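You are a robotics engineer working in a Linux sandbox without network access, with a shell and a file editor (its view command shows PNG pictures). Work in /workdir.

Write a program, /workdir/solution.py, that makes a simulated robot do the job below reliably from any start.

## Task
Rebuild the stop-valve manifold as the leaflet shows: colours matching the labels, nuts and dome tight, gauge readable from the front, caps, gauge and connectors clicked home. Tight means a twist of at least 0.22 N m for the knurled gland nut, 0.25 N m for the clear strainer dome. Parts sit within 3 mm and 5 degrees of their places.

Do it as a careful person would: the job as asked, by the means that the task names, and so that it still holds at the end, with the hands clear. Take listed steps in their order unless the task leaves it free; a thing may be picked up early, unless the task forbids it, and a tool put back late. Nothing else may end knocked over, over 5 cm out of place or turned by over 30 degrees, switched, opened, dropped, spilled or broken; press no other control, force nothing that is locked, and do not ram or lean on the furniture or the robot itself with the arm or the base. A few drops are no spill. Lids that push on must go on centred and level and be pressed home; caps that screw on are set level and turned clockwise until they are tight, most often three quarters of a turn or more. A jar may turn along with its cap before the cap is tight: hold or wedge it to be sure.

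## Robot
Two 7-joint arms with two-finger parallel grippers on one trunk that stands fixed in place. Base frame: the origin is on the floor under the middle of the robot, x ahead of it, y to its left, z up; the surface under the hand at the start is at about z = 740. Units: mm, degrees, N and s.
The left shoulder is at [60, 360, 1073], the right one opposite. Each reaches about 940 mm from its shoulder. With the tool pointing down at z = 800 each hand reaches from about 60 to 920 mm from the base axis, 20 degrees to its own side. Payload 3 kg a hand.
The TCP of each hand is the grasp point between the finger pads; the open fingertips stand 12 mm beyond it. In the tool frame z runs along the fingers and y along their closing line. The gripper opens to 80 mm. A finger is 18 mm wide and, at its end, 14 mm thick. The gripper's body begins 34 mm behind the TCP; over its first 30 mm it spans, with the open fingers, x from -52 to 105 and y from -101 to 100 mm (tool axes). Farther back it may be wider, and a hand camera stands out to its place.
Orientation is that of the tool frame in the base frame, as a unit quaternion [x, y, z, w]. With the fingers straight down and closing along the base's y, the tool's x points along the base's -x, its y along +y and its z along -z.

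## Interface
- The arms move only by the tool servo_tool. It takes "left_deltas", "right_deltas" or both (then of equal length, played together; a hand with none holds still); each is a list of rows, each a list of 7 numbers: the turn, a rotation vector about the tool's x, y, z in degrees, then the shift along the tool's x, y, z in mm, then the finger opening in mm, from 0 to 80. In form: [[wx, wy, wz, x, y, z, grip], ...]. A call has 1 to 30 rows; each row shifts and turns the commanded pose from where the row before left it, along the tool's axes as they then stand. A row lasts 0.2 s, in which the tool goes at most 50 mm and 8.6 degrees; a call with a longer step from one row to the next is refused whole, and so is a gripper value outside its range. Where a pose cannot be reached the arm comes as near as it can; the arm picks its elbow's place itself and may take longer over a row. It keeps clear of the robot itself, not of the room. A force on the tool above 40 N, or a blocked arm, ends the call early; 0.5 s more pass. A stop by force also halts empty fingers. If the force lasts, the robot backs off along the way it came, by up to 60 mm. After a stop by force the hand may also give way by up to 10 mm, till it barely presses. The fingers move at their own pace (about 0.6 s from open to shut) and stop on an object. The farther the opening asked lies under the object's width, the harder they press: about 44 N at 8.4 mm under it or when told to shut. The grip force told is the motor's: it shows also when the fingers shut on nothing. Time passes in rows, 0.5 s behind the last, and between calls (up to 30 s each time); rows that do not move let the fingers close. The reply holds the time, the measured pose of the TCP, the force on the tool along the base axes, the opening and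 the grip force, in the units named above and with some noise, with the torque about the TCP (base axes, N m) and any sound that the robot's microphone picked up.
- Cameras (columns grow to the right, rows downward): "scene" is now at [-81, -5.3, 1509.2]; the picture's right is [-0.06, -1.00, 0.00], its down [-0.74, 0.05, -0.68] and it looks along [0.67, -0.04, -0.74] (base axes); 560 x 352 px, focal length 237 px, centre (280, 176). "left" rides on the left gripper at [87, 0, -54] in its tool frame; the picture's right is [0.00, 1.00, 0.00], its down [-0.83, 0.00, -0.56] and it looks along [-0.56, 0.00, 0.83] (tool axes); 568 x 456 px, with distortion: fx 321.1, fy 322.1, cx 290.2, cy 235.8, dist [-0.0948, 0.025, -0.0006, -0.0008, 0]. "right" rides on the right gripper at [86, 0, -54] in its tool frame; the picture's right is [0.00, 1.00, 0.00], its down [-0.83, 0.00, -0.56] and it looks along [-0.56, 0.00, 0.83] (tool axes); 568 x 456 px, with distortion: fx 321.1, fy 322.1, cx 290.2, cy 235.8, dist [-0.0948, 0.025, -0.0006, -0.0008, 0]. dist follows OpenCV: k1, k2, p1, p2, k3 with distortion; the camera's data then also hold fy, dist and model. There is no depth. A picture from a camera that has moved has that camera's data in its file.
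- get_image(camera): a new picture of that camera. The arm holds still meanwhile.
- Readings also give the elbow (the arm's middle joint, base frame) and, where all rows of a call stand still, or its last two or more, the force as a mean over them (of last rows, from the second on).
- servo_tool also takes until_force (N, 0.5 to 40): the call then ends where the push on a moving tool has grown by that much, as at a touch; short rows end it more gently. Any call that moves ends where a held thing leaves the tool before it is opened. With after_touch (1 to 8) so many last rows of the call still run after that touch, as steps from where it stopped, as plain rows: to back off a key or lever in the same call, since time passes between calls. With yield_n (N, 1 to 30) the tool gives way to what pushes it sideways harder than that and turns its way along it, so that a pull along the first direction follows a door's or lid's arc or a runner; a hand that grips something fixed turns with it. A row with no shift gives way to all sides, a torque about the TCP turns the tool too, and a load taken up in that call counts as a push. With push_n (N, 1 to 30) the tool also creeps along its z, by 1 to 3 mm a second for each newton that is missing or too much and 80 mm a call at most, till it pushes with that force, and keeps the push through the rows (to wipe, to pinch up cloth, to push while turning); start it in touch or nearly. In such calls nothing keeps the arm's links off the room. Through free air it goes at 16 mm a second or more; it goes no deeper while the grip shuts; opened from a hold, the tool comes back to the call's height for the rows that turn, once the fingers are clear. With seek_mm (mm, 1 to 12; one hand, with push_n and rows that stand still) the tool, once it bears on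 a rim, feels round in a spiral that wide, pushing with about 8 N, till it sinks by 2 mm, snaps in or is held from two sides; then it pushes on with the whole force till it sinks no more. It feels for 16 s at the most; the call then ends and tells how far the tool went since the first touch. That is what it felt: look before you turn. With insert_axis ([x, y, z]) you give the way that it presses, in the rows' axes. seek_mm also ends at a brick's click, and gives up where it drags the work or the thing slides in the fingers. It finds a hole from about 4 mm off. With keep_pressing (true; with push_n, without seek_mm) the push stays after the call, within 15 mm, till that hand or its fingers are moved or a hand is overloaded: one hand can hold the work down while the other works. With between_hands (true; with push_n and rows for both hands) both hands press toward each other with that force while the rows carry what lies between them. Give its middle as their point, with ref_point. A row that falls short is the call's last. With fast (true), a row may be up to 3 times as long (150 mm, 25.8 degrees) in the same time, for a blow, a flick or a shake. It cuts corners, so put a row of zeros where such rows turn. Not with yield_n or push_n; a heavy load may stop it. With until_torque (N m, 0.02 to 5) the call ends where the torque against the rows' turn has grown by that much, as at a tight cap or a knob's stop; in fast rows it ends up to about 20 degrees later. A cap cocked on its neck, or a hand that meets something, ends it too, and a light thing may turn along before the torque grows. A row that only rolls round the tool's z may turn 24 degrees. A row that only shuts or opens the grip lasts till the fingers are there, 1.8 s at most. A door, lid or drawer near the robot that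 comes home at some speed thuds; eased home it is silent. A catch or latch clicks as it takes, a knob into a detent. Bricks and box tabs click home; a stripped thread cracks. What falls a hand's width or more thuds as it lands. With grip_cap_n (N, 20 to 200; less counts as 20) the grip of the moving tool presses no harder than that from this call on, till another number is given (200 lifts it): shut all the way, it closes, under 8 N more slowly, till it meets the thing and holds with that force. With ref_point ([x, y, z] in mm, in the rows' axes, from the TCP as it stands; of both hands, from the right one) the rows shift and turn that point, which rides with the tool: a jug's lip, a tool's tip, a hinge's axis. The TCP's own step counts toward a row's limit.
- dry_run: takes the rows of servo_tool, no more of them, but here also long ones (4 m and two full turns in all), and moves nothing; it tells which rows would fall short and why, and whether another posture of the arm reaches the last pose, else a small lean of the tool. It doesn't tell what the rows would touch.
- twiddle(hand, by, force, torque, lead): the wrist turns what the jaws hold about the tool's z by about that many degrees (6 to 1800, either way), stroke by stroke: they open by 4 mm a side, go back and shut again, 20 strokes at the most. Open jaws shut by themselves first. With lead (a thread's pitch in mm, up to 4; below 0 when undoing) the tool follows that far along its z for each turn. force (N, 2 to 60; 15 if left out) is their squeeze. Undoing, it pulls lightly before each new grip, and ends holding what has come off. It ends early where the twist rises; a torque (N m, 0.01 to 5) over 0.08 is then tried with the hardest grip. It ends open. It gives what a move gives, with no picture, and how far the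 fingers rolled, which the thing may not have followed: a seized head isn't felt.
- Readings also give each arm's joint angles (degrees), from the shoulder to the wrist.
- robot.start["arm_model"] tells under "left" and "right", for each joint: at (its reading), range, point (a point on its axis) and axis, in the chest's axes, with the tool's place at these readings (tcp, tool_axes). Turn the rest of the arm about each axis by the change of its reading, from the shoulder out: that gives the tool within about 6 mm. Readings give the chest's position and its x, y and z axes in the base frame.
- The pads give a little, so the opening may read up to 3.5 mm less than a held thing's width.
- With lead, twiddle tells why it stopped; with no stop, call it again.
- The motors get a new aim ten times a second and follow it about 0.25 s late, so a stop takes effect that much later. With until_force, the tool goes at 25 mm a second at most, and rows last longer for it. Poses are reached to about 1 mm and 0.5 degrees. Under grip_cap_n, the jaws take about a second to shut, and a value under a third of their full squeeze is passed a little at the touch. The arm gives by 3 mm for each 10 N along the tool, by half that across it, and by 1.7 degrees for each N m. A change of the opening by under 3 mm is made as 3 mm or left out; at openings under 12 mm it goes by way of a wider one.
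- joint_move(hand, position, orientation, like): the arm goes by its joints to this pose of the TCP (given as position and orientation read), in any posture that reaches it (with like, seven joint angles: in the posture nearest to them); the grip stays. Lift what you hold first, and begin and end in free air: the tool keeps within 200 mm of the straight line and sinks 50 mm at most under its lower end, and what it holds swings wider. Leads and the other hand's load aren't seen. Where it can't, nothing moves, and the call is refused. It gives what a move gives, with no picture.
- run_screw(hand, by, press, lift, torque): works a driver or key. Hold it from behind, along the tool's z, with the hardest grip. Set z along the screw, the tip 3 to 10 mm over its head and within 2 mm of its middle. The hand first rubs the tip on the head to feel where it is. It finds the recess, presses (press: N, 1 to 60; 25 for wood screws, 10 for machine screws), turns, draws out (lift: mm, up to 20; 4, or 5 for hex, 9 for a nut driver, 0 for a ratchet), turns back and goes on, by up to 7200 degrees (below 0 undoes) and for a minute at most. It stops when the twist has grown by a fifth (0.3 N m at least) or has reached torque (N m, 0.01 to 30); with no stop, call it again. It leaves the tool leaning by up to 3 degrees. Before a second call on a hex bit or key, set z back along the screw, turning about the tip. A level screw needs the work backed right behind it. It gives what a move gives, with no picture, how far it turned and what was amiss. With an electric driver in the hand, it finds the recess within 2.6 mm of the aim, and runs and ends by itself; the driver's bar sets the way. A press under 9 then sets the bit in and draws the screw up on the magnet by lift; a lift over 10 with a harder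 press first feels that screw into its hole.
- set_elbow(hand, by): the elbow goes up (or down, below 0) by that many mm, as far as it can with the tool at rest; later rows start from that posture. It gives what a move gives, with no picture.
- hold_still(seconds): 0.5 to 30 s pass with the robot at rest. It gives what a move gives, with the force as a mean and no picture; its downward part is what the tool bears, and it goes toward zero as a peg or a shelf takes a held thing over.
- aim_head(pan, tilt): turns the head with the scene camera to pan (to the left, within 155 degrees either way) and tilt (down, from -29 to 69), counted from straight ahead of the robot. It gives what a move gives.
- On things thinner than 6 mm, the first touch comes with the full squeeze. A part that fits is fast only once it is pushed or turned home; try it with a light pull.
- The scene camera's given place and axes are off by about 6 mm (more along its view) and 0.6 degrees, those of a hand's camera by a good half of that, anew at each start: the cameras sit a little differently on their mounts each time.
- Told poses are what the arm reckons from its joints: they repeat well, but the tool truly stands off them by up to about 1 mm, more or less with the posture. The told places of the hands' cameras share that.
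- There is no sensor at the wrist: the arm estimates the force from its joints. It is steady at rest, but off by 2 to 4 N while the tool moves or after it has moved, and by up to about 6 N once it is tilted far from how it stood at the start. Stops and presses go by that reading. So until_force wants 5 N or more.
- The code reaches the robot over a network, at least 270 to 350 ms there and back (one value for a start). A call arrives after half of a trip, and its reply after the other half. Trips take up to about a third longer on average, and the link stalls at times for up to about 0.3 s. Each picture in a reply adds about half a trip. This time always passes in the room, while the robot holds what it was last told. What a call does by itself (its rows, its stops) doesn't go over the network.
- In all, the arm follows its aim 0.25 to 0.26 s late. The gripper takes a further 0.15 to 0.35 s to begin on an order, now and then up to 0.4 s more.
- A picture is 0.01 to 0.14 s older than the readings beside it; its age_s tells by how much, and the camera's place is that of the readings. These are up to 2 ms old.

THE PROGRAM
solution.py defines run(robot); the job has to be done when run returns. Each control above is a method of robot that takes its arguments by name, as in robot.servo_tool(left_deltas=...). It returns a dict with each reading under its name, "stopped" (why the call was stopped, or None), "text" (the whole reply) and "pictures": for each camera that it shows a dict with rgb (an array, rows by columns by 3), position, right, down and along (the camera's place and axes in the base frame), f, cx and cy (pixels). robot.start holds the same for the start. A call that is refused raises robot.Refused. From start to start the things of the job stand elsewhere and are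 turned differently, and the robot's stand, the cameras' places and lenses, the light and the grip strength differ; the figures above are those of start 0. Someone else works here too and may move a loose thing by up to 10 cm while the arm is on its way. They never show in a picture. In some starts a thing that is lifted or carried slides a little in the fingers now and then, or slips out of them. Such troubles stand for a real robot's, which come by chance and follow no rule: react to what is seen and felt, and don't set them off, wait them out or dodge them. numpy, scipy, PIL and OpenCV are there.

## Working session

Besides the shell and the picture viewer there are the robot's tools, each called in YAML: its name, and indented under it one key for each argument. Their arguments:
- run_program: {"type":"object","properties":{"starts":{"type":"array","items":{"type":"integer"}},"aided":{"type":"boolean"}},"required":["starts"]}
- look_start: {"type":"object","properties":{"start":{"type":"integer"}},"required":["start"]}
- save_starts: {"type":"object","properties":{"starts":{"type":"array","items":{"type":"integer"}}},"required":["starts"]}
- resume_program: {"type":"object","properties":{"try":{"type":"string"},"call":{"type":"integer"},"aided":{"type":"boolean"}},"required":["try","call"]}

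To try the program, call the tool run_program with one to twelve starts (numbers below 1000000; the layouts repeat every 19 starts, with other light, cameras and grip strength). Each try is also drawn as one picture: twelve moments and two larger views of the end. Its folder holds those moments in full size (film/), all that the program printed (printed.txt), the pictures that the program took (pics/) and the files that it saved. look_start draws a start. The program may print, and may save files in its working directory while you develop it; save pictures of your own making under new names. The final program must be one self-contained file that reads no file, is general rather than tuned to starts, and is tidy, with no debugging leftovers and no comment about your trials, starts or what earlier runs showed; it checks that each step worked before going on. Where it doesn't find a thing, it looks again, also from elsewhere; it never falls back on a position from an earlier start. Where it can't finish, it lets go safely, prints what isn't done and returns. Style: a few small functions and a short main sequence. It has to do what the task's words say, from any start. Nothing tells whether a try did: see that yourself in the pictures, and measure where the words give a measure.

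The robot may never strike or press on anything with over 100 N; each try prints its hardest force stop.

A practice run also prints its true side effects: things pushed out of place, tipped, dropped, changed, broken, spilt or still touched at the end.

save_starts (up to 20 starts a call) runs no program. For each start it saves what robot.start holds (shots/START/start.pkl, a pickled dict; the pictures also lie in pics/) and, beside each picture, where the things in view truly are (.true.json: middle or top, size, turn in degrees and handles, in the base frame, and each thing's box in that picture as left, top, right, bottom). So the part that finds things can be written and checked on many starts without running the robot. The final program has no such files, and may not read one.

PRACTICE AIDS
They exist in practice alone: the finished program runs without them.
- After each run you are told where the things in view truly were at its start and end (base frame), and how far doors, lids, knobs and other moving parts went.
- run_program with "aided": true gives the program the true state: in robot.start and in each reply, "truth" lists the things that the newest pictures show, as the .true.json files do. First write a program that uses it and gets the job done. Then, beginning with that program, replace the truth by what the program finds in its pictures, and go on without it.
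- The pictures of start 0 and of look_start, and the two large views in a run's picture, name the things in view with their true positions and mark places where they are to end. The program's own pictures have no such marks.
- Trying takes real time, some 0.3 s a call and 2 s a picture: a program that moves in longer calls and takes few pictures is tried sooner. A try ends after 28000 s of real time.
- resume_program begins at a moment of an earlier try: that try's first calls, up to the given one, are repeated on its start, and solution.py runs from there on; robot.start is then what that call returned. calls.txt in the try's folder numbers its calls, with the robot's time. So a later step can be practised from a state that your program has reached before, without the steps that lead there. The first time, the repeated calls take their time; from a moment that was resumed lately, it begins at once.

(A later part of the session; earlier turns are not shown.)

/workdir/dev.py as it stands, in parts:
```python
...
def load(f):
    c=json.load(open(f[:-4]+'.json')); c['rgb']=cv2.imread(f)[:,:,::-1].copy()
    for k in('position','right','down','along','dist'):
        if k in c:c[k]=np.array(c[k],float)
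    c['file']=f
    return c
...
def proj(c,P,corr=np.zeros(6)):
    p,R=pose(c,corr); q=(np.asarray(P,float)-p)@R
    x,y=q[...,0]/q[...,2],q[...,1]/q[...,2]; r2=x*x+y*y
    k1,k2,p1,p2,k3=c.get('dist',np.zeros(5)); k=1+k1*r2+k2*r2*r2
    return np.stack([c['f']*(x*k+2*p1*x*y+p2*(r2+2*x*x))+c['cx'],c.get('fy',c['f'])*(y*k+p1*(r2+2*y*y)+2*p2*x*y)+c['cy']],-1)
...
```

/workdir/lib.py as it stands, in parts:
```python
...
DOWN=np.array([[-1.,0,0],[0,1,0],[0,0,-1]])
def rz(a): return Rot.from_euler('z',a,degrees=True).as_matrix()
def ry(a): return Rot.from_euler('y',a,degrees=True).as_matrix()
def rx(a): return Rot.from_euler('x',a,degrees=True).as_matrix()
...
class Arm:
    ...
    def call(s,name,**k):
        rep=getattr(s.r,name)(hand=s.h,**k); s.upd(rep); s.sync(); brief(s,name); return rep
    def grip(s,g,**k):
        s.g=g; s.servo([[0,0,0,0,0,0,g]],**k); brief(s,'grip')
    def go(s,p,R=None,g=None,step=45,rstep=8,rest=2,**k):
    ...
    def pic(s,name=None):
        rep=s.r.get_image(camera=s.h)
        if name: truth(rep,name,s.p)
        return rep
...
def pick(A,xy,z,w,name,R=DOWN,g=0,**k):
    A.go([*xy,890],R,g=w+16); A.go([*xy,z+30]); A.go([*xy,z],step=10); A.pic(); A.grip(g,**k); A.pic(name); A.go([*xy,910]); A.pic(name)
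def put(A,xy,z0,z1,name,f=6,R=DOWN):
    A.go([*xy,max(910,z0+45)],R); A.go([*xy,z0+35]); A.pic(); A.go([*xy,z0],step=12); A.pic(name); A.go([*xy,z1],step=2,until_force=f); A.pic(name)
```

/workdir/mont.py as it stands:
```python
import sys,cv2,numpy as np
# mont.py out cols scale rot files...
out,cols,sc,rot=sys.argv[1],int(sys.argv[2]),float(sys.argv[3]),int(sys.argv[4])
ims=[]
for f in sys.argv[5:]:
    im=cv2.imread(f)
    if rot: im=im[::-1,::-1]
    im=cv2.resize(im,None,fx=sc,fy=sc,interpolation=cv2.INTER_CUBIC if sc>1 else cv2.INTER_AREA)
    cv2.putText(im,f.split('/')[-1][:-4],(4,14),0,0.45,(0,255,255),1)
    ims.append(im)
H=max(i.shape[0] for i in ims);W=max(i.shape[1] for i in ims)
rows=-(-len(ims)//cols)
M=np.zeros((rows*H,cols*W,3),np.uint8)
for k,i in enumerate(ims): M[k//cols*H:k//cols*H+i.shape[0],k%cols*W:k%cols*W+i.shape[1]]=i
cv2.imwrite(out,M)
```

View /workdir/pics/a.png

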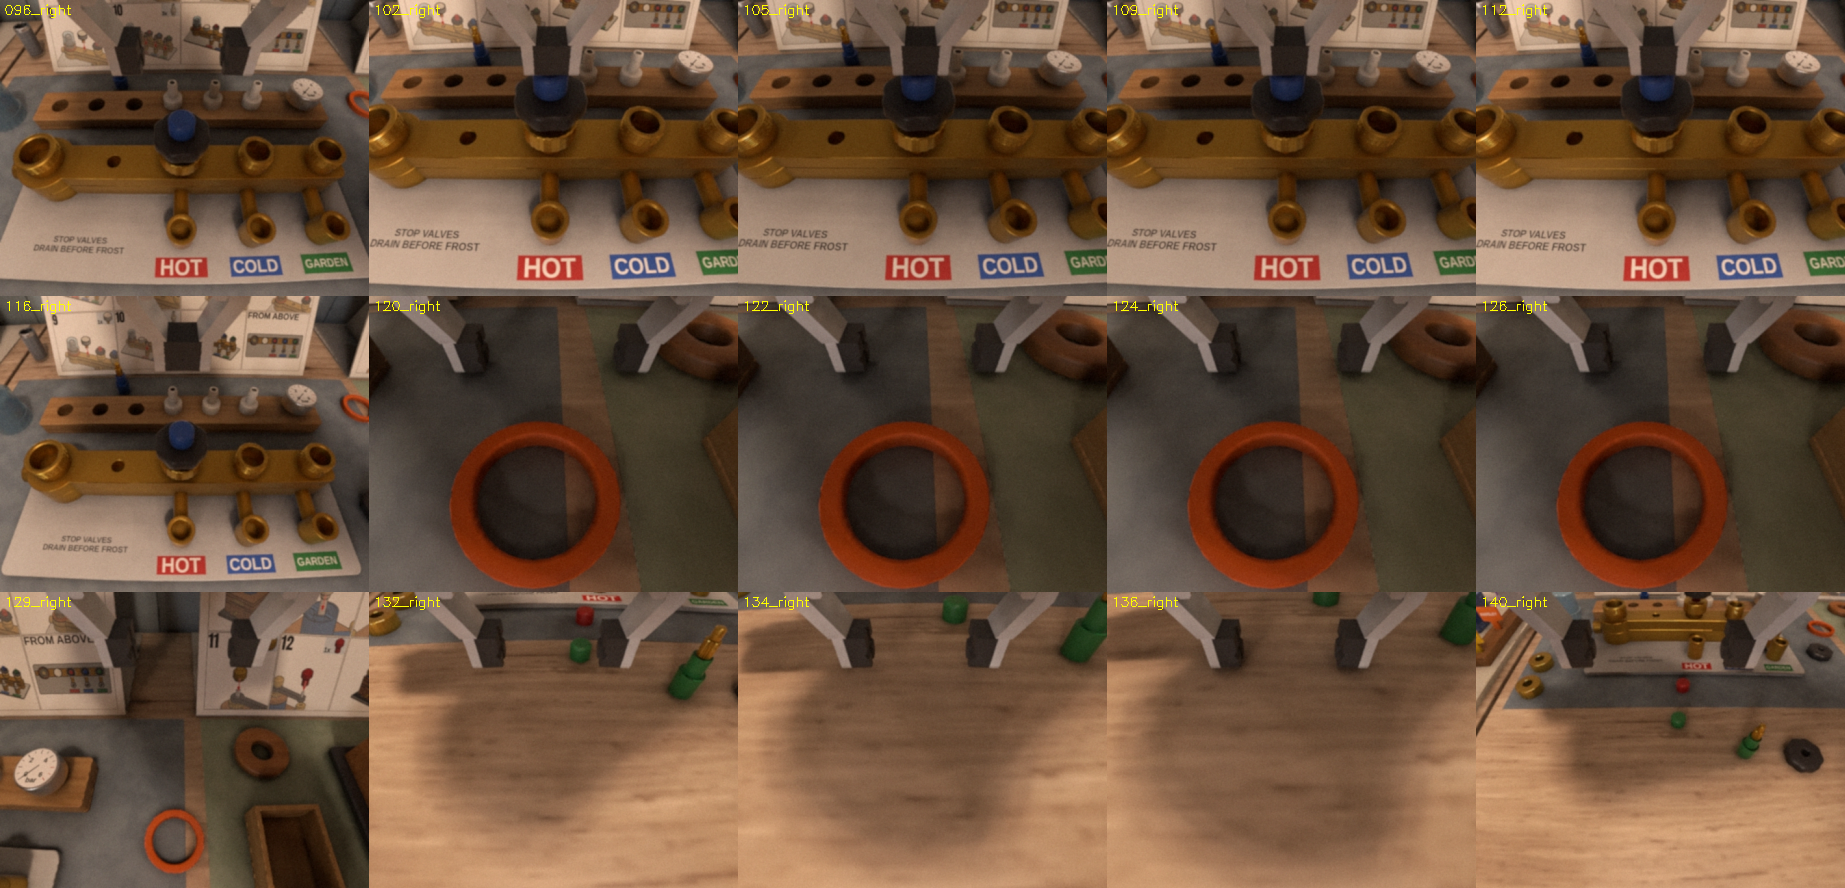

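View /workdir/pics/b.png

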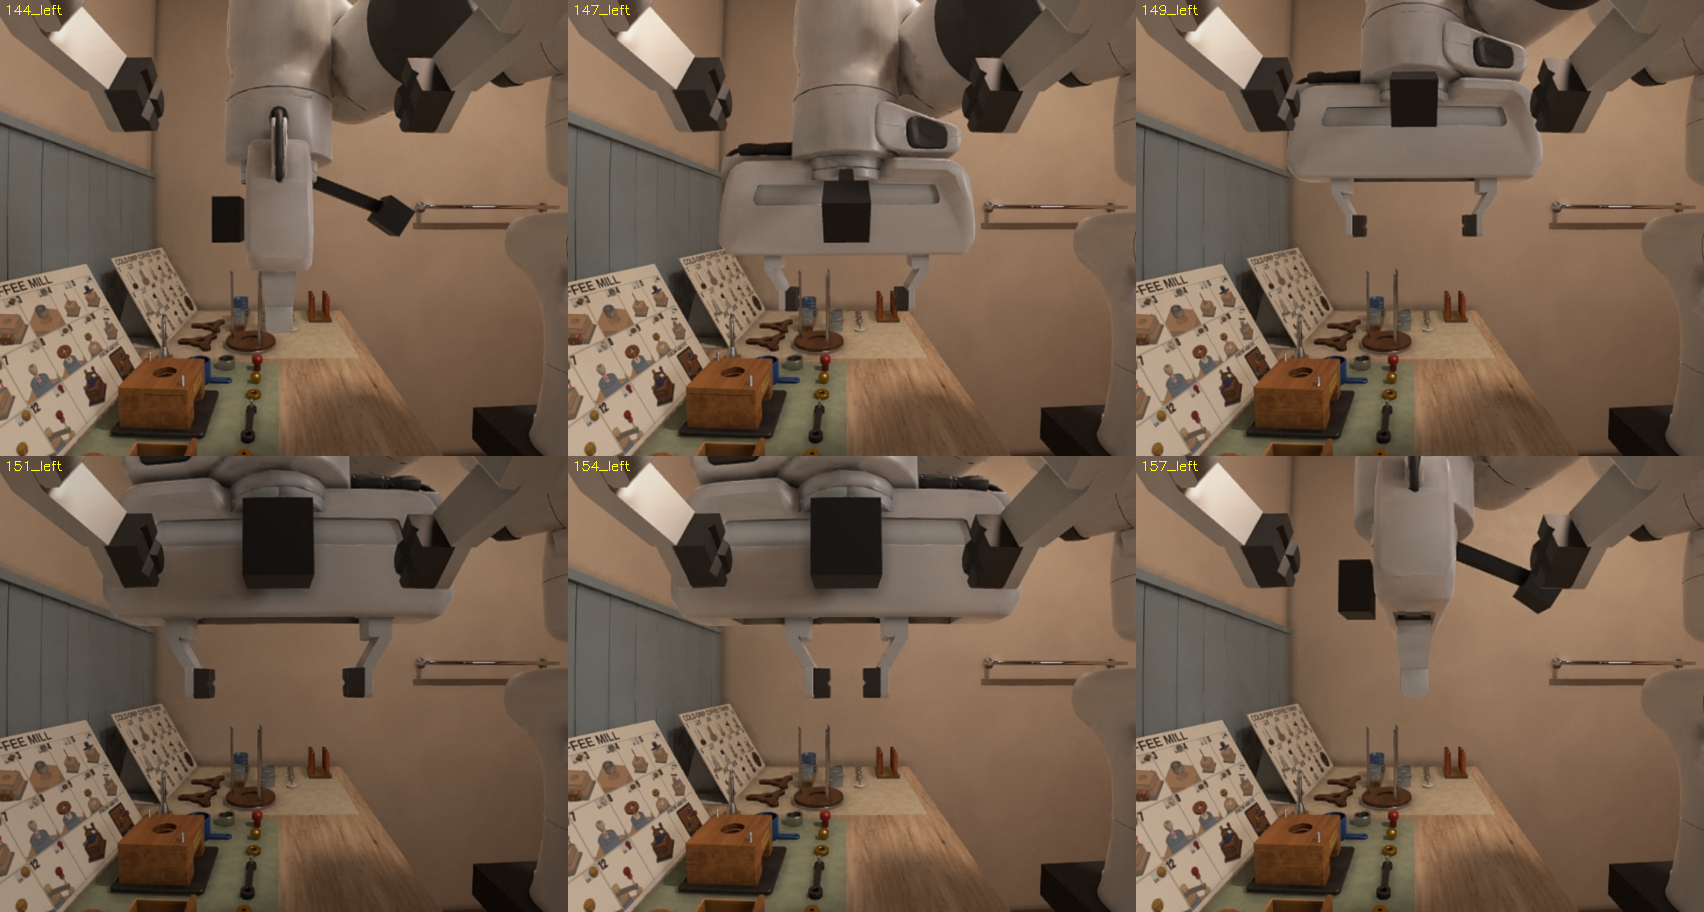

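```bash
cd /workdir; cat > t6.py <<'E'
from dev import *
from lib import *
C=np.array([0.997,0.799,-3.143,-0.346,-0.027,-0.186])
P='runs/007_start0/pics/%03d_left.png'
def view(n,p,R,ax,off,S=3):
    c=load(P%n); a=np.arange(-130,130,1/S); z=np.arange(-190,30,1/S); A,Z=np.meshgrid(a,z)
    T=np.stack([A,A*0+off,Z] if ax==0 else [A*0+off,A,Z],-1)
    uv=proj(c,T@R.T+p,C).astype(np.float32)
    im=cv2.remap(c['rgb'],uv[...,0],uv[...,1],cv2.INTER_CUBIC)[:,:,::-1]; im=(255*(im/255.)**.7).astype(np.uint8).copy()
    for zz in range(-180,30,20): cv2.line(im,(0,(zz+190)*S),(im.shape[1],(zz+190)*S),(255,255,0),1); cv2.putText(im,str(zz),(0,(zz+190)*S-2),0,.4,(255,255,255))
    for aa in range(-120,130,20): cv2.line(im,((aa+130)*S,0),((aa+130)*S,im.shape[0]),(255,255,0),1); cv2.putText(im,str(aa),((aa+130)*S,10),0,.4,(255,255,255))
    return im
a=view(144,[550.3,-150.5,1049.3],DOWN,0,0); b=view(144,[550.3,-150.5,1049.3],DOWN,0,92)
c=view(149,[550.2,-150,1110.6],rz(-90)@DOWN,1,9); d=view(154,[550.1,-80.1,1110.4],rz(89.8)@DOWN,1,-9)
cv2.imwrite('pics/a.png',np.vstack([np.hstack([a,b]),np.hstack([c,d])]))
E
python3 t6.py
```

```text
(no output)
```

View /workdir/pics/a.png

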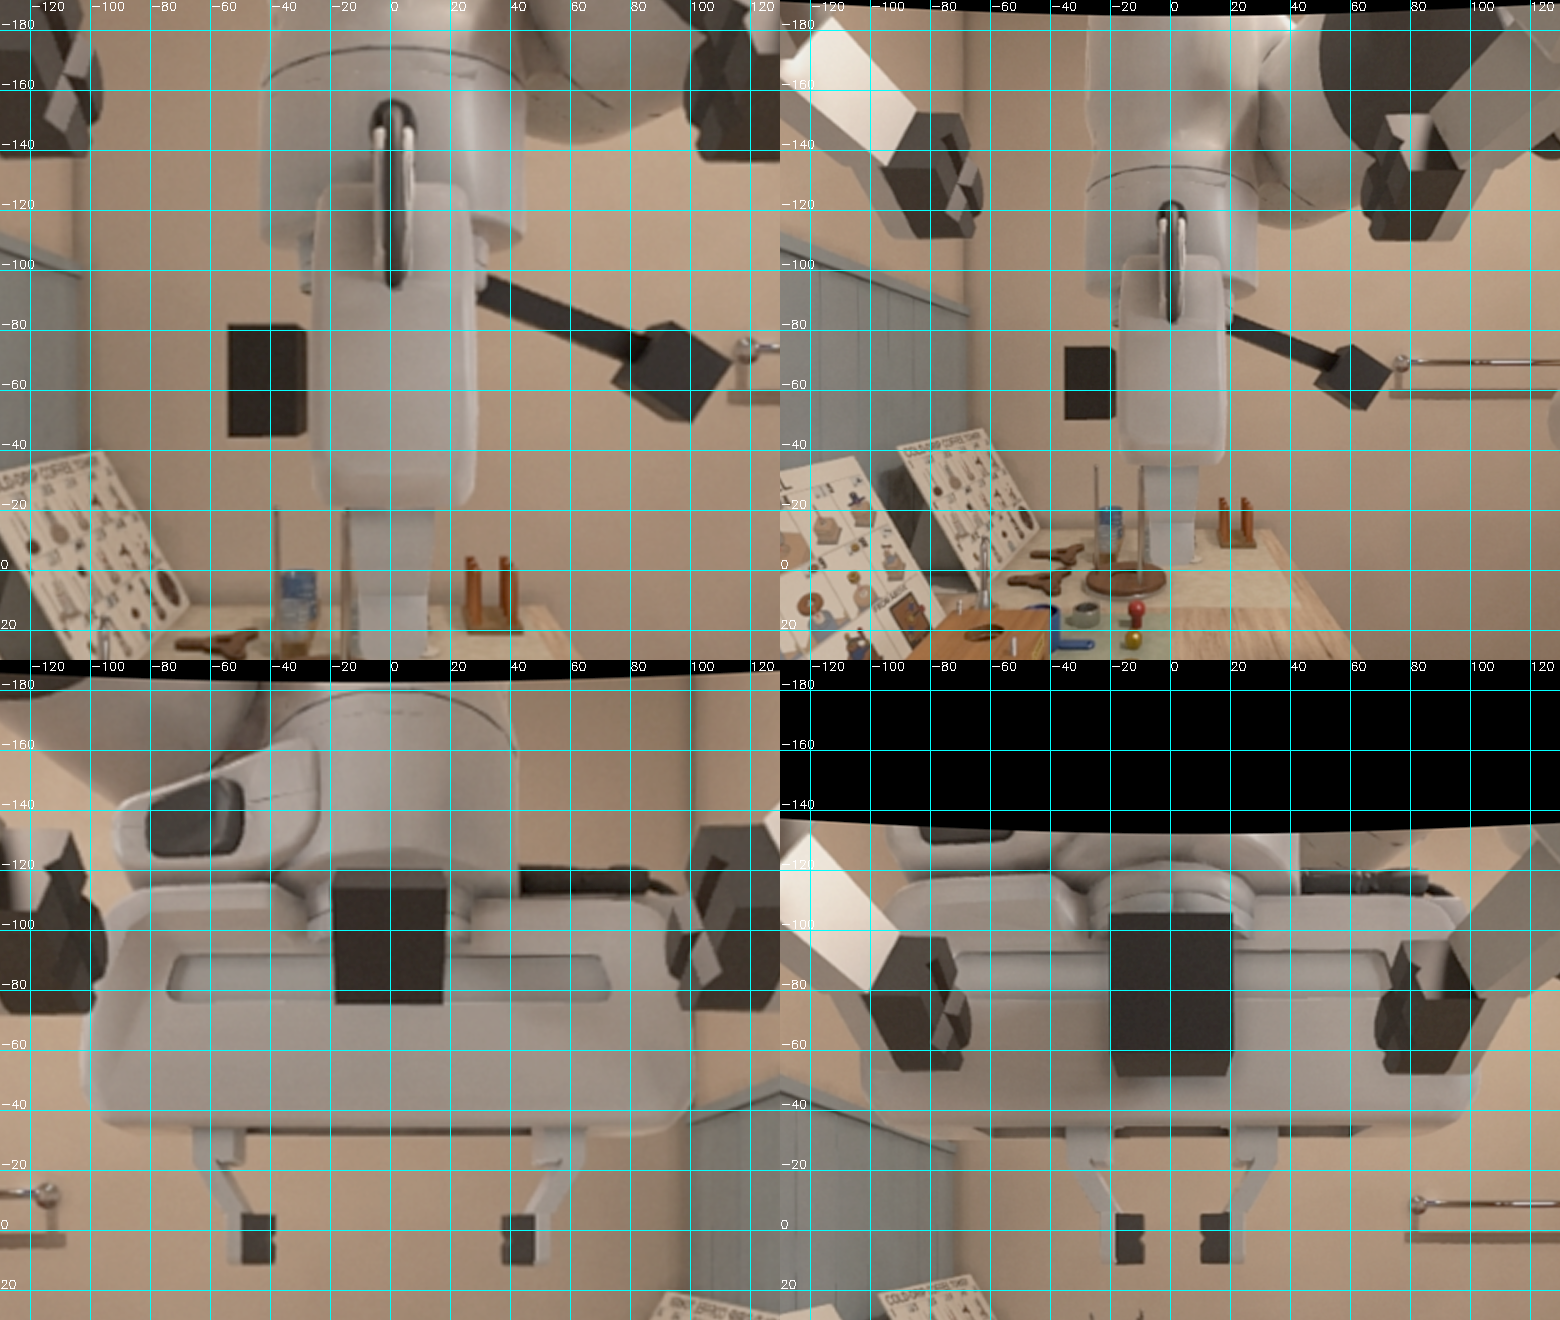

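```bash
cd /workdir; tail -2 runs/007_start0/calls.txt; cat > solution.py <<'E'
import sys; sys.path.insert(0,'/workdir')
from lib import *
def run(robot):
    L=Arm(robot,'left'); R=Arm(robot,'right')
    V=[700.3,37.9]; D=[700.3,167.9]; G=[700.3,100.9]; O=[642.3,37.9]
    L.go([450,300,1100],DOWN)
    xy=[750,-235]
    R.go([*xy,890],DOWN,g=66); R.go([*xy,790]); R.go([*xy,753.5],step=10); R.pic('ring')
    for g in (54,51,48): R.grip(g); R.pic('ring')
    R.go([*xy,890]); R.pic('ring'); put(R,[440,100],765,745,'ring'); R.grip(66); R.go([440,100,900]); R.pic('ring')
    R.go([450,-400,1050],DOWN)
    pick(L,[440,100],753.5,52,'ring',g=50); put(L,D,825,790,'ring'); L.grip(66); L.go([*D,900]); L.pic('ring')
    for tilt,yaw in ((40,180),(45,180),(50,180),(55,180),(45,0)):
      for x in (930,940,949):
        Rr=ry(-tilt)@rz(yaw-359.9*(yaw>0))@DOWN
        try:
            rv=Rot.from_matrix(L.cR.T@Rr).as_rotvec(degrees=True)
            Rm=rz(-90 if yaw else 0)@DOWN
            rows=[[*Rot.from_matrix(L.cR.T@Rm).as_rotvec(degrees=True),0,0,0,60],[*Rot.from_matrix(Rm.T@Rr).as_rotvec(degrees=True),0,0,0,60],[0,0,0,*(Rr.T@(np.array([x,304,790])-L.cp)),60]]
            rep=robot.dry_run(left_deltas=[[float(v) for v in r] for r in rows]); print(tilt,yaw,x,{k:v for k,v in rep.items()})
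        except robot.Refused as e: print('refused',e)
    pick(L,[795,285],782,48,'dome'); put(L,D,865,820,'dome')
    L.call('twiddle',by=1440,force=15,torque=0.4,lead=2); L.pic('dome'); print(L.rep.keys())
    L.g=70; L.go([*D,920],L.R); L.go([*D,920],rz(-90)@DOWN);L.go([*D,920],DOWN); L.pic('dome')
    L.go([450,400,1050],DOWN)
    Rg=ry(-0)@rx(10)@rz(90)@DOWN
    pick(R,[798,-117],786,40,'gauge',R=Rg); put(R,G,845,800,'gauge',R=Rg); R.go([*G,800],step=1,until_force=15); R.pic('gauge'); R.grip(50); R.go([*G,900]); R.pic('gauge')
    pick(R,[798,-52],779,23,'connector'); put(R,O,820,780,'connector'); R.go([*O,785],step=1,until_force=15); R.pic('connector'); R.grip(35); R.go([*O,900]); R.pic('connector')
E
```

```text
134 317.8 s get_image
135 320.7 s servo_tool
```

resume_program:
  try: "runs/007_start0"
  call: 135
  aided: true

```text
start 0: the program ran to its end; ended at 573 s after 119 calls; force stops 0; side effects: none; picture: runs/008_start0/film.png
truly, at the start (base frame, mm): red valve cartridge middle [514.0, -95.0, 767.0], turned -82.0 degrees; black handwheel middle [500.0, -278.0, 746.0], turned 137.0 degrees; blue valve cartridge middle [854.0, 127.0, 767.0], turned -119.0 degrees; black handwheel middle [665.0, -189.0, 746.0], turned -126.0 degrees; green valve cartridge middle [468.0, -3.0, 767.0], turned 99.0 degrees; black handwheel middle [460.0, -71.0, 746.0], turned -93.0 degrees; orange sealing ring middle [818.0, -240.0, 744.0], turned 17.0 degrees; gauze strainer middle [949.0, 304.0, 768.0], turned -41.0 degrees; knurled gland nut middle [514.0, 197.0, 747.0], turned -106.0 degrees; red index cap middle [574.0, 63.0, 747.0], turned -85.0 degrees; white hose connector middle [798.0, 48.0, 771.0], turned -90.0 degrees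; knurled gland nut middle [574.0, 289.0, 747.0], turned -91.0 degrees; blue index cap middle [576.0, -41.0, 747.0], turned -85.0 degrees; white hose connector middle [798.0, -2.0, 771.0], turned -90.0 degrees; knurled gland nut middle [633.0, 290.0, 747.0], turned -81.0 degrees; green index cap middle [511.0, 74.0, 747.0], turned -108.0 degrees
truly, at the end (base frame, mm): black handwheel middle [701.0, 38.0, 826.0], turned 137.0 degrees; blue valve cartridge middle [854.0, 127.0, 767.0], turned -119.0 degrees; black handwheel middle [665.0, -189.0, 746.0], turned -126.0 degrees; green valve cartridge middle [468.0, -3.0, 767.0], turned 99.0 degrees; black handwheel middle [460.0, -71.0, 746.0], turned -93.0 degrees; orange sealing ring middle [750.0, -236.0, 744.0], turned 12.0 degrees; gauze strainer middle [949.0, 304.0, 768.0], turned -41.0 degrees; knurled gland nut middle [700.0, 39.0, 803.0], turned -125.0 degrees; red index cap middle [574.0, 63.0, 747.0], turned -85.0 degrees; white hose connector middle [798.0, 48.0, 771.0], turned -90.0 degrees; knurled gland nut middle [574.0, 289.0, 747.0], turned -91.0 degrees; blue index cap middle [700.0, 38.0, 841.0], turned -81.0 degrees; white hose connector middle [798.0, -2.0, 771.0], turned -90.0 degrees; knurled gland nut middle [633.0, 290.0, 747.0], turned -81.0 degrees; white hose connector middle [643.0, 39.0, 795.0], turned -90.0 degrees; clear strainer dome middle [700.0, 169.0, 821.0], turned -46.0 degrees
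8.0 p [797.8 -51.5 808.8] rv [ 0.3  0.1 -0.1] F [1.5, 0.8, 0.4] T [-0.22, 0.04, 0.2] gap 39.0 0.1 
right go [798. -52. 779.] t 549.9 p [797.6 -52.3 778.7] rv [0.3 0.1 0. ] F [0.7, 0.6, 0.1] T [-0.2, 0.0, 0.21] gap 39.0 0.2 
grip t 551.9 p [797.6 -52.3 778.8] rv [ 0.3  0.1 -0.1] F [0.6, 0.4, 0.2] T [-0.18, -0.03, 0.22] gap 21.8 44.3 
   TRUTH {'name': 'white hose connector', 'centre': [798.0, -52.0, 772.0], 'yaw': -90.0, 'tilt': 0, 'foot_top_z': [747.0, 796.0]}
right go [798. -52. 910.] t 554.3 p [798.5 -52.5 909.9] rv [ 0.5  0.1 -0.1] F [0.3, 1.1, 0.9] T [-0.15, -0.09, 0.14] gap 21.8 43.9 
   TRUTH {'name': 'white hose connector', 'centre': [799.0, -52.0, 903.0], 'yaw': -90.0, 'tilt': 0, 'foot_top_z': [878.0, 927.0]}
right go [642.3  37.9 910. ] t 557.1 p [642.6  38.1 909.8] rv [ 0.1  0.1 -0.1] F [0.9, 0.8, 0.1] T [-0.06, 0.02, 0.26] gap 21.8 43.8 
right go [642.3  37.9 855. ] t 558.8 p [642.1  38.2 855.3] rv [ 0.1  0.1 -0.1] F [-0.8, 0.9, 0.6] T [-0.24, -0.14, -0.06] gap 21.8 43.9 
right go [642.3  37.9 820. ] t 561.2 p [642.3  37.8 820.2] rv [ 0.1  0.1 -0.1] F [-0.1, 0.7, 1.8] T [-0.17, -0.05, -0.04] gap 21.8 43.7 
   TRUTH {'name': 'white hose connector', 'centre': [643.0, 38.0, 813.0], 'yaw': -90.0, 'tilt': 0, 'foot_top_z': [788.0, 838.0]}
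right go [642.3  37.9 780. ] t 564.9 p [641.9  38.9 806. ] rv [ 0.1  0.1 -0.1] F [-0.3, 0.4, 3.5] T [-0.21, -0.03, 0.02] gap 21.8 43.9 ["stopped in row 11 (right hand): the force on the tool changed by as much as was asked; the commanded pose now lies on the row's line, as far along as the tool got"]
   TRUTH {'name': 'white hose connector', 'centre': [642.0, 39.0, 799.0], 'yaw': -90.0, 'tilt': 0, 'foot_top_z': [774.0, 823.0]}
right go [642.3  37.9 785. ] t 568.9 p [641.9  38.7 801.9] rv [ 0.2 -0.5  0. ] F [-0.6, -0.4, 2.6] T [-0.03, -0.4, 0.13] gap 21.8 44.2 ["stopped in row 13 (right hand): the force on the tool changed by as much as was asked; the commanded pose now lies on the row's line, as far along as the tool got"]
   TRUTH {'name': 'white hose connector', 'centre': [643.0, 39.0, 795.0], 'yaw': -90.0, 'tilt': 1, 'foot_top_z': [770.0, 819.0]}
grip t 570.7 p [642.1  38.6 802.2] rv [ 0.3 -0.1 -0.1] F [-0.2, -0.3, 2.1] T [-0.02, -0.19, 0.12] gap 34.6 0.0 
right go [642.3  37.9 900. ] t 572.5 p [642.4  37.4 899.7] rv [ 0.3  0.1 -0.1] F [0.8, 0.7, -0.1] T [-0.15, 0.1, 0.08] gap 34.6 0.0 
   TRUTH {'name': 'white hose connector', 'centre': [643.0, 39.0, 795.0], 'yaw': -90.0, 'tilt': 1, 'foot_top_z': [770.0, 820.0]}
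```

```bash
cd /workdir; d=$(ls -d runs/*|tail -1); cat $d/printed.txt | sed 's/the force on the tool changed.*//; s/T \[[^]]*\]//' | cut -c1-420; python3 mont.py pics/a.png 6 0.55 1 $(ls $d/pics/*t.png | grep -v /000_ | tail -36)
```

```text
left go [ 450.  300. 1100.] t 324.6 p [ 450.   300.4 1100.9] rv [0.3 0.3 0. ] F [0.3, -0.8, -0.6]  gap 80.0 0.1 
right go [ 750. -235.  890.] t 327.6 p [ 749.8 -233.8  890.3] rv [-0.1  0.1 -0.1] F [0.7, 0.5, 1.1]  gap 65.9 0.1 
right go [ 750. -235.  790.] t 329.4 p [ 749.7 -234.4  790.3] rv [-0.1  0.1 -0.1] F [0.3, 0.6, 0.6]  gap 65.9 0.0 
right go [ 750.  -235.   753.5] t 331.4 p [ 749.6 -234.9  754. ] rv [-0.1  0.1 -0.1] F [1.9, 0.8, 1.5]  gap 65.9 0.1 
   TRUTH {'name': 'orange sealing ring', 'centre': [750.0, -235.0, 744.0], 'yaw': 12.0, 'tilt': 0, 'foot_top_z': [740.0, 748.0]}
grip t 333.4 p [ 749.8 -235.4  753.7] rv [0.2 0.  0. ] F [2.1, 0.6, 1.2]  gap 54.1 0.1 
   TRUTH {'name': 'orange sealing ring', 'centre': [750.0, -235.0, 744.0], 'yaw': 12.0, 'tilt': 0, 'foot_top_z': [740.0, 748.0]}
grip t 335.6 p [ 749.8 -235.4  753.7] rv [0.2 0.  0. ] F [2.0, 0.6, 1.4]  gap 51.2 1.1 
   TRUTH {'name': 'orange sealing ring', 'centre': [750.0, -236.0, 744.0], 'yaw': 12.0, 'tilt': 0, 'foot_top_z': [740.0, 748.0]}
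grip t 342.6 p [ 749.7 -235.3  753.5] rv [0.2 0.  0. ] F [1.5, 0.3, 0.2]  gap 48.0 0.1 
   TRUTH {'name': 'orange sealing ring', 'centre': [750.0, -236.0, 744.0], 'yaw': 11.0, 'tilt': 0, 'foot_top_z': [740.0, 748.0]}
right go [ 750. -235.  890.] t 345.1 p [ 750.3 -234.8  889.5] rv [0.2 0.  0. ] F [0.1, 2.2, 0.8]  gap 48.0 0.0 ['heard: thud']
   TRUTH {'name': 'orange sealing ring', 'centre': [750.0, -236.0, 744.0], 'yaw': 12.0, 'tilt': 1, 'foot_top_z': [740.0, 749.0]}
right go [440. 100. 910.] t 349.1 p [439.6  99.1 911.7] rv [0.2 0.  0. ] F [1.1, 0.0, 0.7]  gap 48.0 0.0 
right go [440. 100. 800.] t 350.9 p [440.7  99.7 799.7] rv [0.2 0.  0. ] F [1.1, -0.5, -0.3]  gap 48.0 0.2 
right go [440. 100. 765.] t 353.3 p [439.8 100.  765.1] rv [0.2 0.  0. ] F [1.2, 0.5, 0.3]  gap 48.0 0.1 
right go [440. 100. 745.] t 356.7 p [439.4 100.4 752.1] rv [0.1 0.  0. ] F [1.8, 0.6, 0.7]  gap 48.0 0.0 ["stopped in row 10 (right hand): 
grip t 358.7 p [439.4 100.3 752.2] rv [0.1 0.  0. ] F [1.8, 0.7, 0.5]  gap 65.9 0.1 
right go [440. 100. 900.] t 360.8 p [439.4  99.1 900.2] rv [0.1 0.  0. ] F [1.0, 1.5, 0.1]  gap 65.9 0.0 
right go [ 450. -400. 1050.] t 365.0 p [ 450.9 -399.5 1048.9] rv [0.2 0.  0. ] F [0.9, 0.6, -0.5]  gap 65.9 0.0 
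left go [440. 100. 890.] t 367.6 p [438.4 100.9 889.4] rv [0.3 0.3 0. ] F [-0.5, 1.0, -0.4]  gap 67.8 0.1 
left go [440.  100.  783.5] t 369.6 p [440.2 100.5 783.6] rv [0.3 0.3 0. ] F [-0.5, 0.0, 0.9]  gap 67.8 0.1 
left go [440.  100.  753.5] t 371.6 p [439.6 100.9 753.8] rv [0.3 0.3 0. ] F [0.5, 0.9, 1.1]  gap 67.8 0.1 
grip t 373.5 p [439.6 101.  753.9] rv [0.3 0.3 0. ] F [0.5, 1.0, 0.9]  gap 49.9 0.2 
left go [440. 100. 910.] t 376.1 p [440.6  98.7 909.4] rv [0.3 0.3 0. ] F [-0.8, 0.2, -0.8]  gap 49.9 0.1 
left go [700.3 167.9 910. ] t 379.1 p [701.3 168.6 909.1] rv [0.3 0.5 0. ] F [0.0, 0.2, -1.6]  gap 49.9 0.0 
left go [700.3 167.9 860. ] t 380.7 p [699.5 168.  860.4] rv [0.3 0.3 0. ] F [0.0, 0.3, 0.1]  gap 49.9 0.1 
left go [700.3 167.9 825. ] t 383.0 p [700.1 167.9 824.2] rv [0.3 0.5 0. ] F [0.4, 0.5, -0.2]  gap 49.9 0.0 
left go [700.3 167.9 790. ] t 387.6 p [700.6 167.3 798.6] rv [0.2 0.3 0. ] F [0.0, 0.0, 2.2]  gap 49.9 0.0 ["stopped in row 16 (left hand): 
grip t 389.5 p [700.5 167.3 798.7] rv [0.2 0.3 0. ] F [0.0, 0.1, 2.2]  gap 65.9 0.2 
left go [700.3 167.9 900. ] t 391.4 p [700.3 167.6 899.9] rv [0.2 0.3 0. ] F [0.5, 0.6, -1.0]  gap 65.9 0.1 
40 180 930 {'stopped': None, 'text': 'every row is in reach', 'every row is in reach': '', 'truth': [{'name': 'red valve cartridge', 'centre': [700.0, 38.0, 813.0], 'size': [20.0, 20.0, 54.0], 'yaw': -82.0, 'tilt': 0, 'foot_top_z': [786.0, 840.0]}, {'name': 'black handwheel', 'centre': [701.0, 38.0, 826.0], 'size': [44.0, 44.0, 12.0], 'yaw': 137.0, 'tilt': 0, 'foot_top_z': [820.0, 832.0]}, {'name': 'blue valve cartri
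40 180 940 {'stopped': None, 'text': 'every row is in reach', 'every row is in reach': '', 'truth': [{'name': 'red valve cartridge', 'centre': [700.0, 38.0, 813.0], 'size': [20.0, 20.0, 54.0], 'yaw': -82.0, 'tilt': 0, 'foot_top_z': [786.0, 840.0]}, {'name': 'black handwheel', 'centre': [701.0, 38.0, 826.0], 'size': [44.0, 44.0, 12.0], 'yaw': 137.0, 'tilt': 0, 'foot_top_z': [820.0, 832.0]}, {'name': 'blue valve cartri
40 180 949 {'stopped': None, 'text': 'every row is in reach', 'every row is in reach': '', 'truth': [{'name': 'red valve cartridge', 'centre': [700.0, 38.0, 813.0], 'size': [20.0, 20.0, 54.0], 'yaw': -82.0, 'tilt': 0, 'foot_top_z': [786.0, 840.0]}, {'name': 'black handwheel', 'centre': [701.0, 38.0, 826.0], 'size': [44.0, 44.0, 12.0], 'yaw': 137.0, 'tilt': 0, 'foot_top_z': [820.0, 832.0]}, {'name': 'blue valve cartri
45 180 930 {'stopped': None, 'text': 'every row is in reach', 'every row is in reach': '', 'truth': [{'name': 'red valve cartridge', 'centre': [700.0, 38.0, 813.0], 'size': [20.0, 20.0, 54.0], 'yaw': -82.0, 'tilt': 0, 'foot_top_z': [786.0, 840.0]}, {'name': 'black handwheel', 'centre': [701.0, 38.0, 826.0], 'size': [44.0, 44.0, 12.0], 'yaw': 137.0, 'tilt': 0, 'foot_top_z': [820.0, 832.0]}, {'name': 'blue valve cartri
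45 180 940 {'stopped': None, 'text': 'every row is in reach', 'every row is in reach': '', 'truth': [{'name': 'red valve cartridge', 'centre': [700.0, 38.0, 813.0], 'size': [20.0, 20.0, 54.0], 'yaw': -82.0, 'tilt': 0, 'foot_top_z': [786.0, 840.0]}, {'name': 'black handwheel', 'centre': [701.0, 38.0, 826.0], 'size': [44.0, 44.0, 12.0], 'yaw': 137.0, 'tilt': 0, 'foot_top_z': [820.0, 832.0]}, {'name': 'blue valve cartri
45 180 949 {'stopped': None, 'text': 'every row is in reach', 'every row is in reach': '', 'truth': [{'name': 'red valve cartridge', 'centre': [700.0, 38.0, 813.0], 'size': [20.0, 20.0, 54.0], 'yaw': -82.0, 'tilt': 0, 'foot_top_z': [786.0, 840.0]}, {'name': 'black handwheel', 'centre': [701.0, 38.0, 826.0], 'size': [44.0, 44.0, 12.0], 'yaw': 137.0, 'tilt': 0, 'foot_top_z': [820.0, 832.0]}, {'name': 'blue valve cartri
50 180 930 {'stopped': None, 'text': 'every row is in reach', 'every row is in reach': '', 'truth': [{'name': 'red valve cartridge', 'centre': [700.0, 38.0, 813.0], 'size': [20.0, 20.0, 54.0], 'yaw': -82.0, 'tilt': 0, 'foot_top_z': [786.0, 840.0]}, {'name': 'black handwheel', 'centre': [701.0, 38.0, 826.0], 'size': [44.0, 44.0, 12.0], 'yaw': 137.0, 'tilt': 0, 'foot_top_z': [820.0, 832.0]}, {'name': 'blue valve cartri
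50 180 940 {'stopped': None, 'text': 'every row is in reach', 'every row is in reach': '', 'truth': [{'name': 'red valve cartridge', 'centre': [700.0, 38.0, 813.0], 'size': [20.0, 20.0, 54.0], 'yaw': -82.0, 'tilt': 0, 'foot_top_z': [786.0, 840.0]}, {'name': 'black handwheel', 'centre': [701.0, 38.0, 826.0], 'size': [44.0, 44.0, 12.0], 'yaw': 137.0, 'tilt': 0, 'foot_top_z': [820.0, 832.0]}, {'name': 'blue valve cartri
50 180 949 {'stopped': None, 'text': 'every row is in reach', 'every row is in reach': '', 'truth': [{'name': 'red valve cartridge', 'centre': [700.0, 38.0, 813.0], 'size': [20.0, 20.0, 54.0], 'yaw': -82.0, 'tilt': 0, 'foot_top_z': [786.0, 840.0]}, {'name': 'black handwheel', 'centre': [701.0, 38.0, 826.0], 'size': [44.0, 44.0, 12.0], 'yaw': 137.0, 'tilt': 0, 'foot_top_z': [820.0, 832.0]}, {'name': 'blue valve cartri
55 180 930 {'stopped': None, 'text': 'every row is in reach', 'every row is in reach': '', 'truth': [{'name': 'red valve cartridge', 'centre': [700.0, 38.0, 813.0], 'size': [20.0, 20.0, 54.0], 'yaw': -82.0, 'tilt': 0, 'foot_top_z': [786.0, 840.0]}, {'name': 'black handwheel', 'centre': [701.0, 38.0, 826.0], 'size': [44.0, 44.0, 12.0], 'yaw': 137.0, 'tilt': 0, 'foot_top_z': [820.0, 832.0]}, {'name': 'blue valve cartri
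55 180 940 {'stopped': None, 'text': 'every row is in reach', 'every row is in reach': '', 'truth': [{'name': 'red valve cartridge', 'centre': [700.0, 38.0, 813.0], 'size': [20.0, 20.0, 54.0], 'yaw': -82.0, 'tilt': 0, 'foot_top_z': [786.0, 840.0]}, {'name': 'black handwheel', 'centre': [701.0, 38.0, 826.0], 'size': [44.0, 44.0, 12.0], 'yaw': 137.0, 'tilt': 0, 'foot_top_z': [820.0, 832.0]}, {'name': 'blue valve cartri
55 180 949 {'stopped': None, 'text': 'every row is in reach', 'every row is in reach': '', 'truth': [{'name': 'red valve cartridge', 'centre': [700.0, 38.0, 813.0], 'size': [20.0, 20.0, 54.0], 'yaw': -82.0, 'tilt': 0, 'foot_top_z': [786.0, 840.0]}, {'name': 'black handwheel', 'centre': [701.0, 38.0, 826.0], 'size': [44.0, 44.0, 12.0], 'yaw': 137.0, 'tilt': 0, 'foot_top_z': [820.0, 832.0]}, {'name': 'blue valve cartri
45 0 930 {'stopped': None, 'text': 'every row is in reach', 'every row is in reach': '', 'truth': [{'name': 'red valve cartridge', 'centre': [700.0, 38.0, 813.0], 'size': [20.0, 20.0, 54.0], 'yaw': -82.0, 'tilt': 0, 'foot_top_z': [786.0, 840.0]}, {'name': 'black handwheel', 'centre': [701.0, 38.0, 826.0], 'size': [44.0, 44.0, 12.0], 'yaw': 137.0, 'tilt': 0, 'foot_top_z': [820.0, 832.0]}, {'name': 'blue valve cartridg
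45 0 940 {'stopped': None, 'text': 'every row is in reach', 'every row is in reach': '', 'truth': [{'name': 'red valve cartridge', 'centre': [700.0, 38.0, 813.0], 'size': [20.0, 20.0, 54.0], 'yaw': -82.0, 'tilt': 0, 'foot_top_z': [786.0, 840.0]}, {'name': 'black handwheel', 'centre': [701.0, 38.0, 826.0], 'size': [44.0, 44.0, 12.0], 'yaw': 137.0, 'tilt': 0, 'foot_top_z': [820.0, 832.0]}, {'name': 'blue valve cartridg
45 0 949 {'stopped': None, 'text': 'every row is in reach', 'every row is in reach': '', 'truth': [{'name': 'red valve cartridge', 'centre': [700.0, 38.0, 813.0], 'size': [20.0, 20.0, 54.0], 'yaw': -82.0, 'tilt': 0, 'foot_top_z': [786.0, 840.0]}, {'name': 'black handwheel', 'centre': [701.0, 38.0, 826.0], 'size': [44.0, 44.0, 12.0], 'yaw': 137.0, 'tilt': 0, 'foot_top_z': [820.0, 832.0]}, {'name': 'blue valve cartridg
left go [795. 285. 890.] t 399.6 p [795.2 284.7 889.8] rv [0.2 0.3 0. ] F [0.6, -0.1, -1.2]  gap 63.0 0.1 
left go [795. 285. 812.] t 401.2 p [795.  285.1 812. ] rv [0.2 0.3 0. ] F [-1.4, 0.3, -0.9]  gap 63.0 0.0 
left go [795. 285. 782.] t 403.3 p [794.8 285.2 782.1] rv [0.2 0.3 0. ] F [0.7, 0.4, 1.0]  gap 63.0 0.1 
grip t 405.9 p [794.8 285.1 782.1] rv [0.2 0.3 0. ] F [0.9, 0.5, 1.1]  gap 46.4 44.0 
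left go [795. 285. 910.] t 408.2 p [795.3 285.  909.9] rv [0.2 0.3 0. ] F [-0.9, 0.1, -1.7]  gap 46.4 43.8 
left go [700.3 167.9 910. ] t 410.8 p [700.6 167.2 910.2] rv [0.2 0.3 0. ] F [0.0, 0.7, -2.2]  gap 46.4 44.1 
left go [700.3 167.9 900. ] t 412.3 p [700.1 168.4 899.8] rv [0.2 0.3 0. ] F [-0.8, 0.5, -0.4]  gap 46.4 43.5 
left go [700.3 167.9 865. ] t 414.6 p [700.1 168.4 864.8] rv [0.2 0.3 0. ] F [-0.3, 0.2, 0.6]  gap 46.4 43.9 
left go [700.3 167.9 820. ] t 418.6 p [700.3 168.4 841.9] rv [0.2 0.5 0. ] F [0.2, -0.4, 1.0]  gap 46.4 43.9 ["stopped in row 13 (left hand): 
twiddle t 498.9 p [699.9 167.9 836. ] rv [-1.000e-01  4.000e-01 -1.328e+02] F [0.2, 0.3, -0.8]  gap 70.7 0.0 ['fingers rolled: 1082.0', 'strokes: 8', 'stopped: the twist at the wrist rose to the torque asked for']
dict_keys(['stopped', 'text', 'clock', 'left_position', 'left_orientation', 'left_force', 'left_mean force', 'left_ft_torque', 'left_finger_gap', 'left_grip_force', 'left_joint angles', 'left_elbow', 'right_position', 'right_orientation', 'right_force', 'right_mean force', 'right_ft_torque', 'right_finger_gap', 'right_grip_force', 'right_joint angles', 'right_elbow', 'chest position', 'chest axes', 'head pan, tilt', 
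left go [700.3 167.9 920. ] t 501.1 p [700.8 167.5 919.9] rv [  -0.3    0.6 -132.9] F [-0.4, -0.8, -2.0]  gap 70.7 0.1 
left go [700.3 167.9 920. ] t 503.5 p [700.7 168.2 919.8] rv [ -0.3   0.1 -90.4] F [0.1, -0.4, -1.1]  gap 70.7 0.0 
left go [700.3 167.9 920. ] t 507.2 p [700.5 167.7 919.6] rv [0.  0.2 0.1] F [-0.1, -0.9, -0.6]  gap 70.7 0.0 
left go [ 450.  400. 1050.] t 510.8 p [ 450.8  400.1 1050.7] rv [ 0.2  0.  -0.1] F [1.2, 0.3, 0.1]  gap 70.7 0.0 
right go [ 798. -117.  890.] t 514.4 p [ 797.8 -116.5  890.6] rv [ 8.  -7.6 89.8] F [1.1, 0.3, 0.4]  gap 56.0 0.1 
right go [ 798. -117.  816.] t 516.1 p [ 798.1 -116.9  815.5] rv [ 8.  -7.6 89.8] F [0.8, 0.1, 1.6]  gap 56.0 0.1 
right go [ 798. -117.  786.] t 518.0 p [ 798.9 -117.4  785.9] rv [ 8.  -7.6 89.8] F [-0.2, 1.2, 0.7]  gap 56.0 0.0 
grip t 520.4 p [ 798.8 -117.4  785.9] rv [ 8.  -7.6 89.8] F [-0.1, 1.1, 0.5]  gap 39.0 43.8 
   TRUTH {'name': 'pressure gauge', 'centre': [799.0, -117.0, 768.0], 'yaw': -90.0, 'tilt': 0, 'foot_top_z': [747.0, 789.0]}
right go [ 798. -117.  910.] t 522.8 p [ 797.5 -117.1  910.5] rv [ 8.  -7.6 89.8] F [0.4, -0.7, 0.2]  gap 39.0 44.2 
right go [700.3 100.9 910. ] t 525.8 p [700.4 101.3 910.2] rv [ 8.2 -8.  89.7] F [-0.2, 1.1, -0.2]  gap 39.0 44.0 
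right go [700.3 100.9 880. ] t 527.3 p [700.7 100.7 880.5] rv [ 8.2 -8.  89.7] F [0.4, 0.6, 0.3]  gap 39.0 43.9 
right go [700.3 100.9 845. ] t 529.7 p [699.6 100.9 844.9] rv [ 8.2 -8.  89.7] F [1.1, 1.0, -0.1]  gap 39.0 43.8 
right go [700.3 100.9 800. ] t 534.8 p [700.3 101.2 812.2] rv [ 8.  -8.  89.7] F [-0.7, 0.1, 2.5]  gap 39.0 43.7 ["stopped in row 19 (right hand): 
right go [700.3 100.9 800. ] t 538.6 p [700.6 101.  812.2] rv [ 8.  -7.9 89.7] F [-0.8, 0.1, 2.6]  gap 39.0 44.0 ["stopped in row 11 (right hand): 
grip t 540.6 p [700.3 101.9 811.7] rv [ 8.  -7.9 89.7] F [-0.4, 0.7, 1.5]  gap 49.9 0.0 
right go [700.3 100.9 900. ] t 542.2 p [700.1 101.7 899.3] rv [ 8.  -8.  89.7] F [0.5, 1.0, 1.3]  gap 49.9 0.0 
right go [798. -52. 890.] t 546.4 p [798.1 -52.4 889.8] rv [ 0.3  0.1 -0.1] F [1.0, 1.3, -0.2]  gap 39.0 0.0 
right go [798. -52. 809.] t 548.0 p [797.8 -51.5 808.8] rv [ 0.3  0.1 -0.1] F [1.5, 0.8, 0.4]  gap 39.0 0.1 
right go [798. -52. 779.] t 549.9 p [797.6 -52.3 778.7] rv [0.3 0.1 0. ] F [0.7, 0.6, 0.1]  gap 39.0 0.2 
grip t 551.9 p [797.6 -52.3 778.8] rv [ 0.3  0.1 -0.1] F [0.6, 0.4, 0.2]  gap 21.8 44.3 
   TRUTH {'name': 'white hose connector', 'centre': [798.0, -52.0, 772.0], 'yaw': -90.0, 'tilt': 0, 'foot_top_z': [747.0, 796.0]}
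right go [798. -52. 910.] t 554.3 p [798.5 -52.5 909.9] rv [ 0.5  0.1 -0.1] F [0.3, 1.1, 0.9]  gap 21.8 43.9 
   TRUTH {'name': 'white hose connector', 'centre': [799.0, -52.0, 903.0], 'yaw': -90.0, 'tilt': 0, 'foot_top_z': [878.0, 927.0]}
right go [642.3  37.9 910. ] t 557.1 p [642.6  38.1 909.8] rv [ 0.1  0.1 -0.1] F [0.9, 0.8, 0.1]  gap 21.8 43.8 
right go [642.3  37.9 855. ] t 558.8 p [642.1  38.2 855.3] rv [ 0.1  0.1 -0.1] F [-0.8, 0.9, 0.6]  gap 21.8 43.9 
right go [642.3  37.9 820. ] t 561.2 p [642.3  37.8 820.2] rv [ 0.1  0.1 -0.1] F [-0.1, 0.7, 1.8]  gap 21.8 43.7 
   TRUTH {'name': 'white hose connector', 'centre': [643.0, 38.0, 813.0], 'yaw': -90.0, 'tilt': 0, 'foot_top_z': [788.0, 838.0]}
right go [642.3  37.9 780. ] t 564.9 p [641.9  38.9 806. ] rv [ 0.1  0.1 -0.1] F [-0.3, 0.4, 3.5]  gap 21.8 43.9 ["stopped in row 11 (right hand): 
   TRUTH {'name': 'white hose connector', 'centre': [642.0, 39.0, 799.0], 'yaw': -90.0, 'tilt': 0, 'foot_top_z': [774.0, 823.0]}
right go [642.3  37.9 785. ] t 568.9 p [641.9  38.7 801.9] rv [ 0.2 -0.5  0. ] F [-0.6, -0.4, 2.6]  gap 21.8 44.2 ["stopped in row 13 (right hand): 
   TRUTH {'name': 'white hose connector', 'centre': [643.0, 39.0, 795.0], 'yaw': -90.0, 'tilt': 1, 'foot_top_z': [770.0, 819.0]}
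grip t 570.7 p [642.1  38.6 802.2] rv [ 0.3 -0.1 -0.1] F [-0.2, -0.3, 2.1]  gap 34.6 0.0 
right go [642.3  37.9 900. ] t 572.5 p [642.4  37.4 899.7] rv [ 0.3  0.1 -0.1] F [0.8, 0.7, -0.1]  gap 34.6 0.0 
   TRUTH {'name': 'white hose connector', 'centre': [643.0, 39.0, 795.0], 'yaw': -90.0, 'tilt': 1, 'foot_top_z': [770.0, 820.0]}
```

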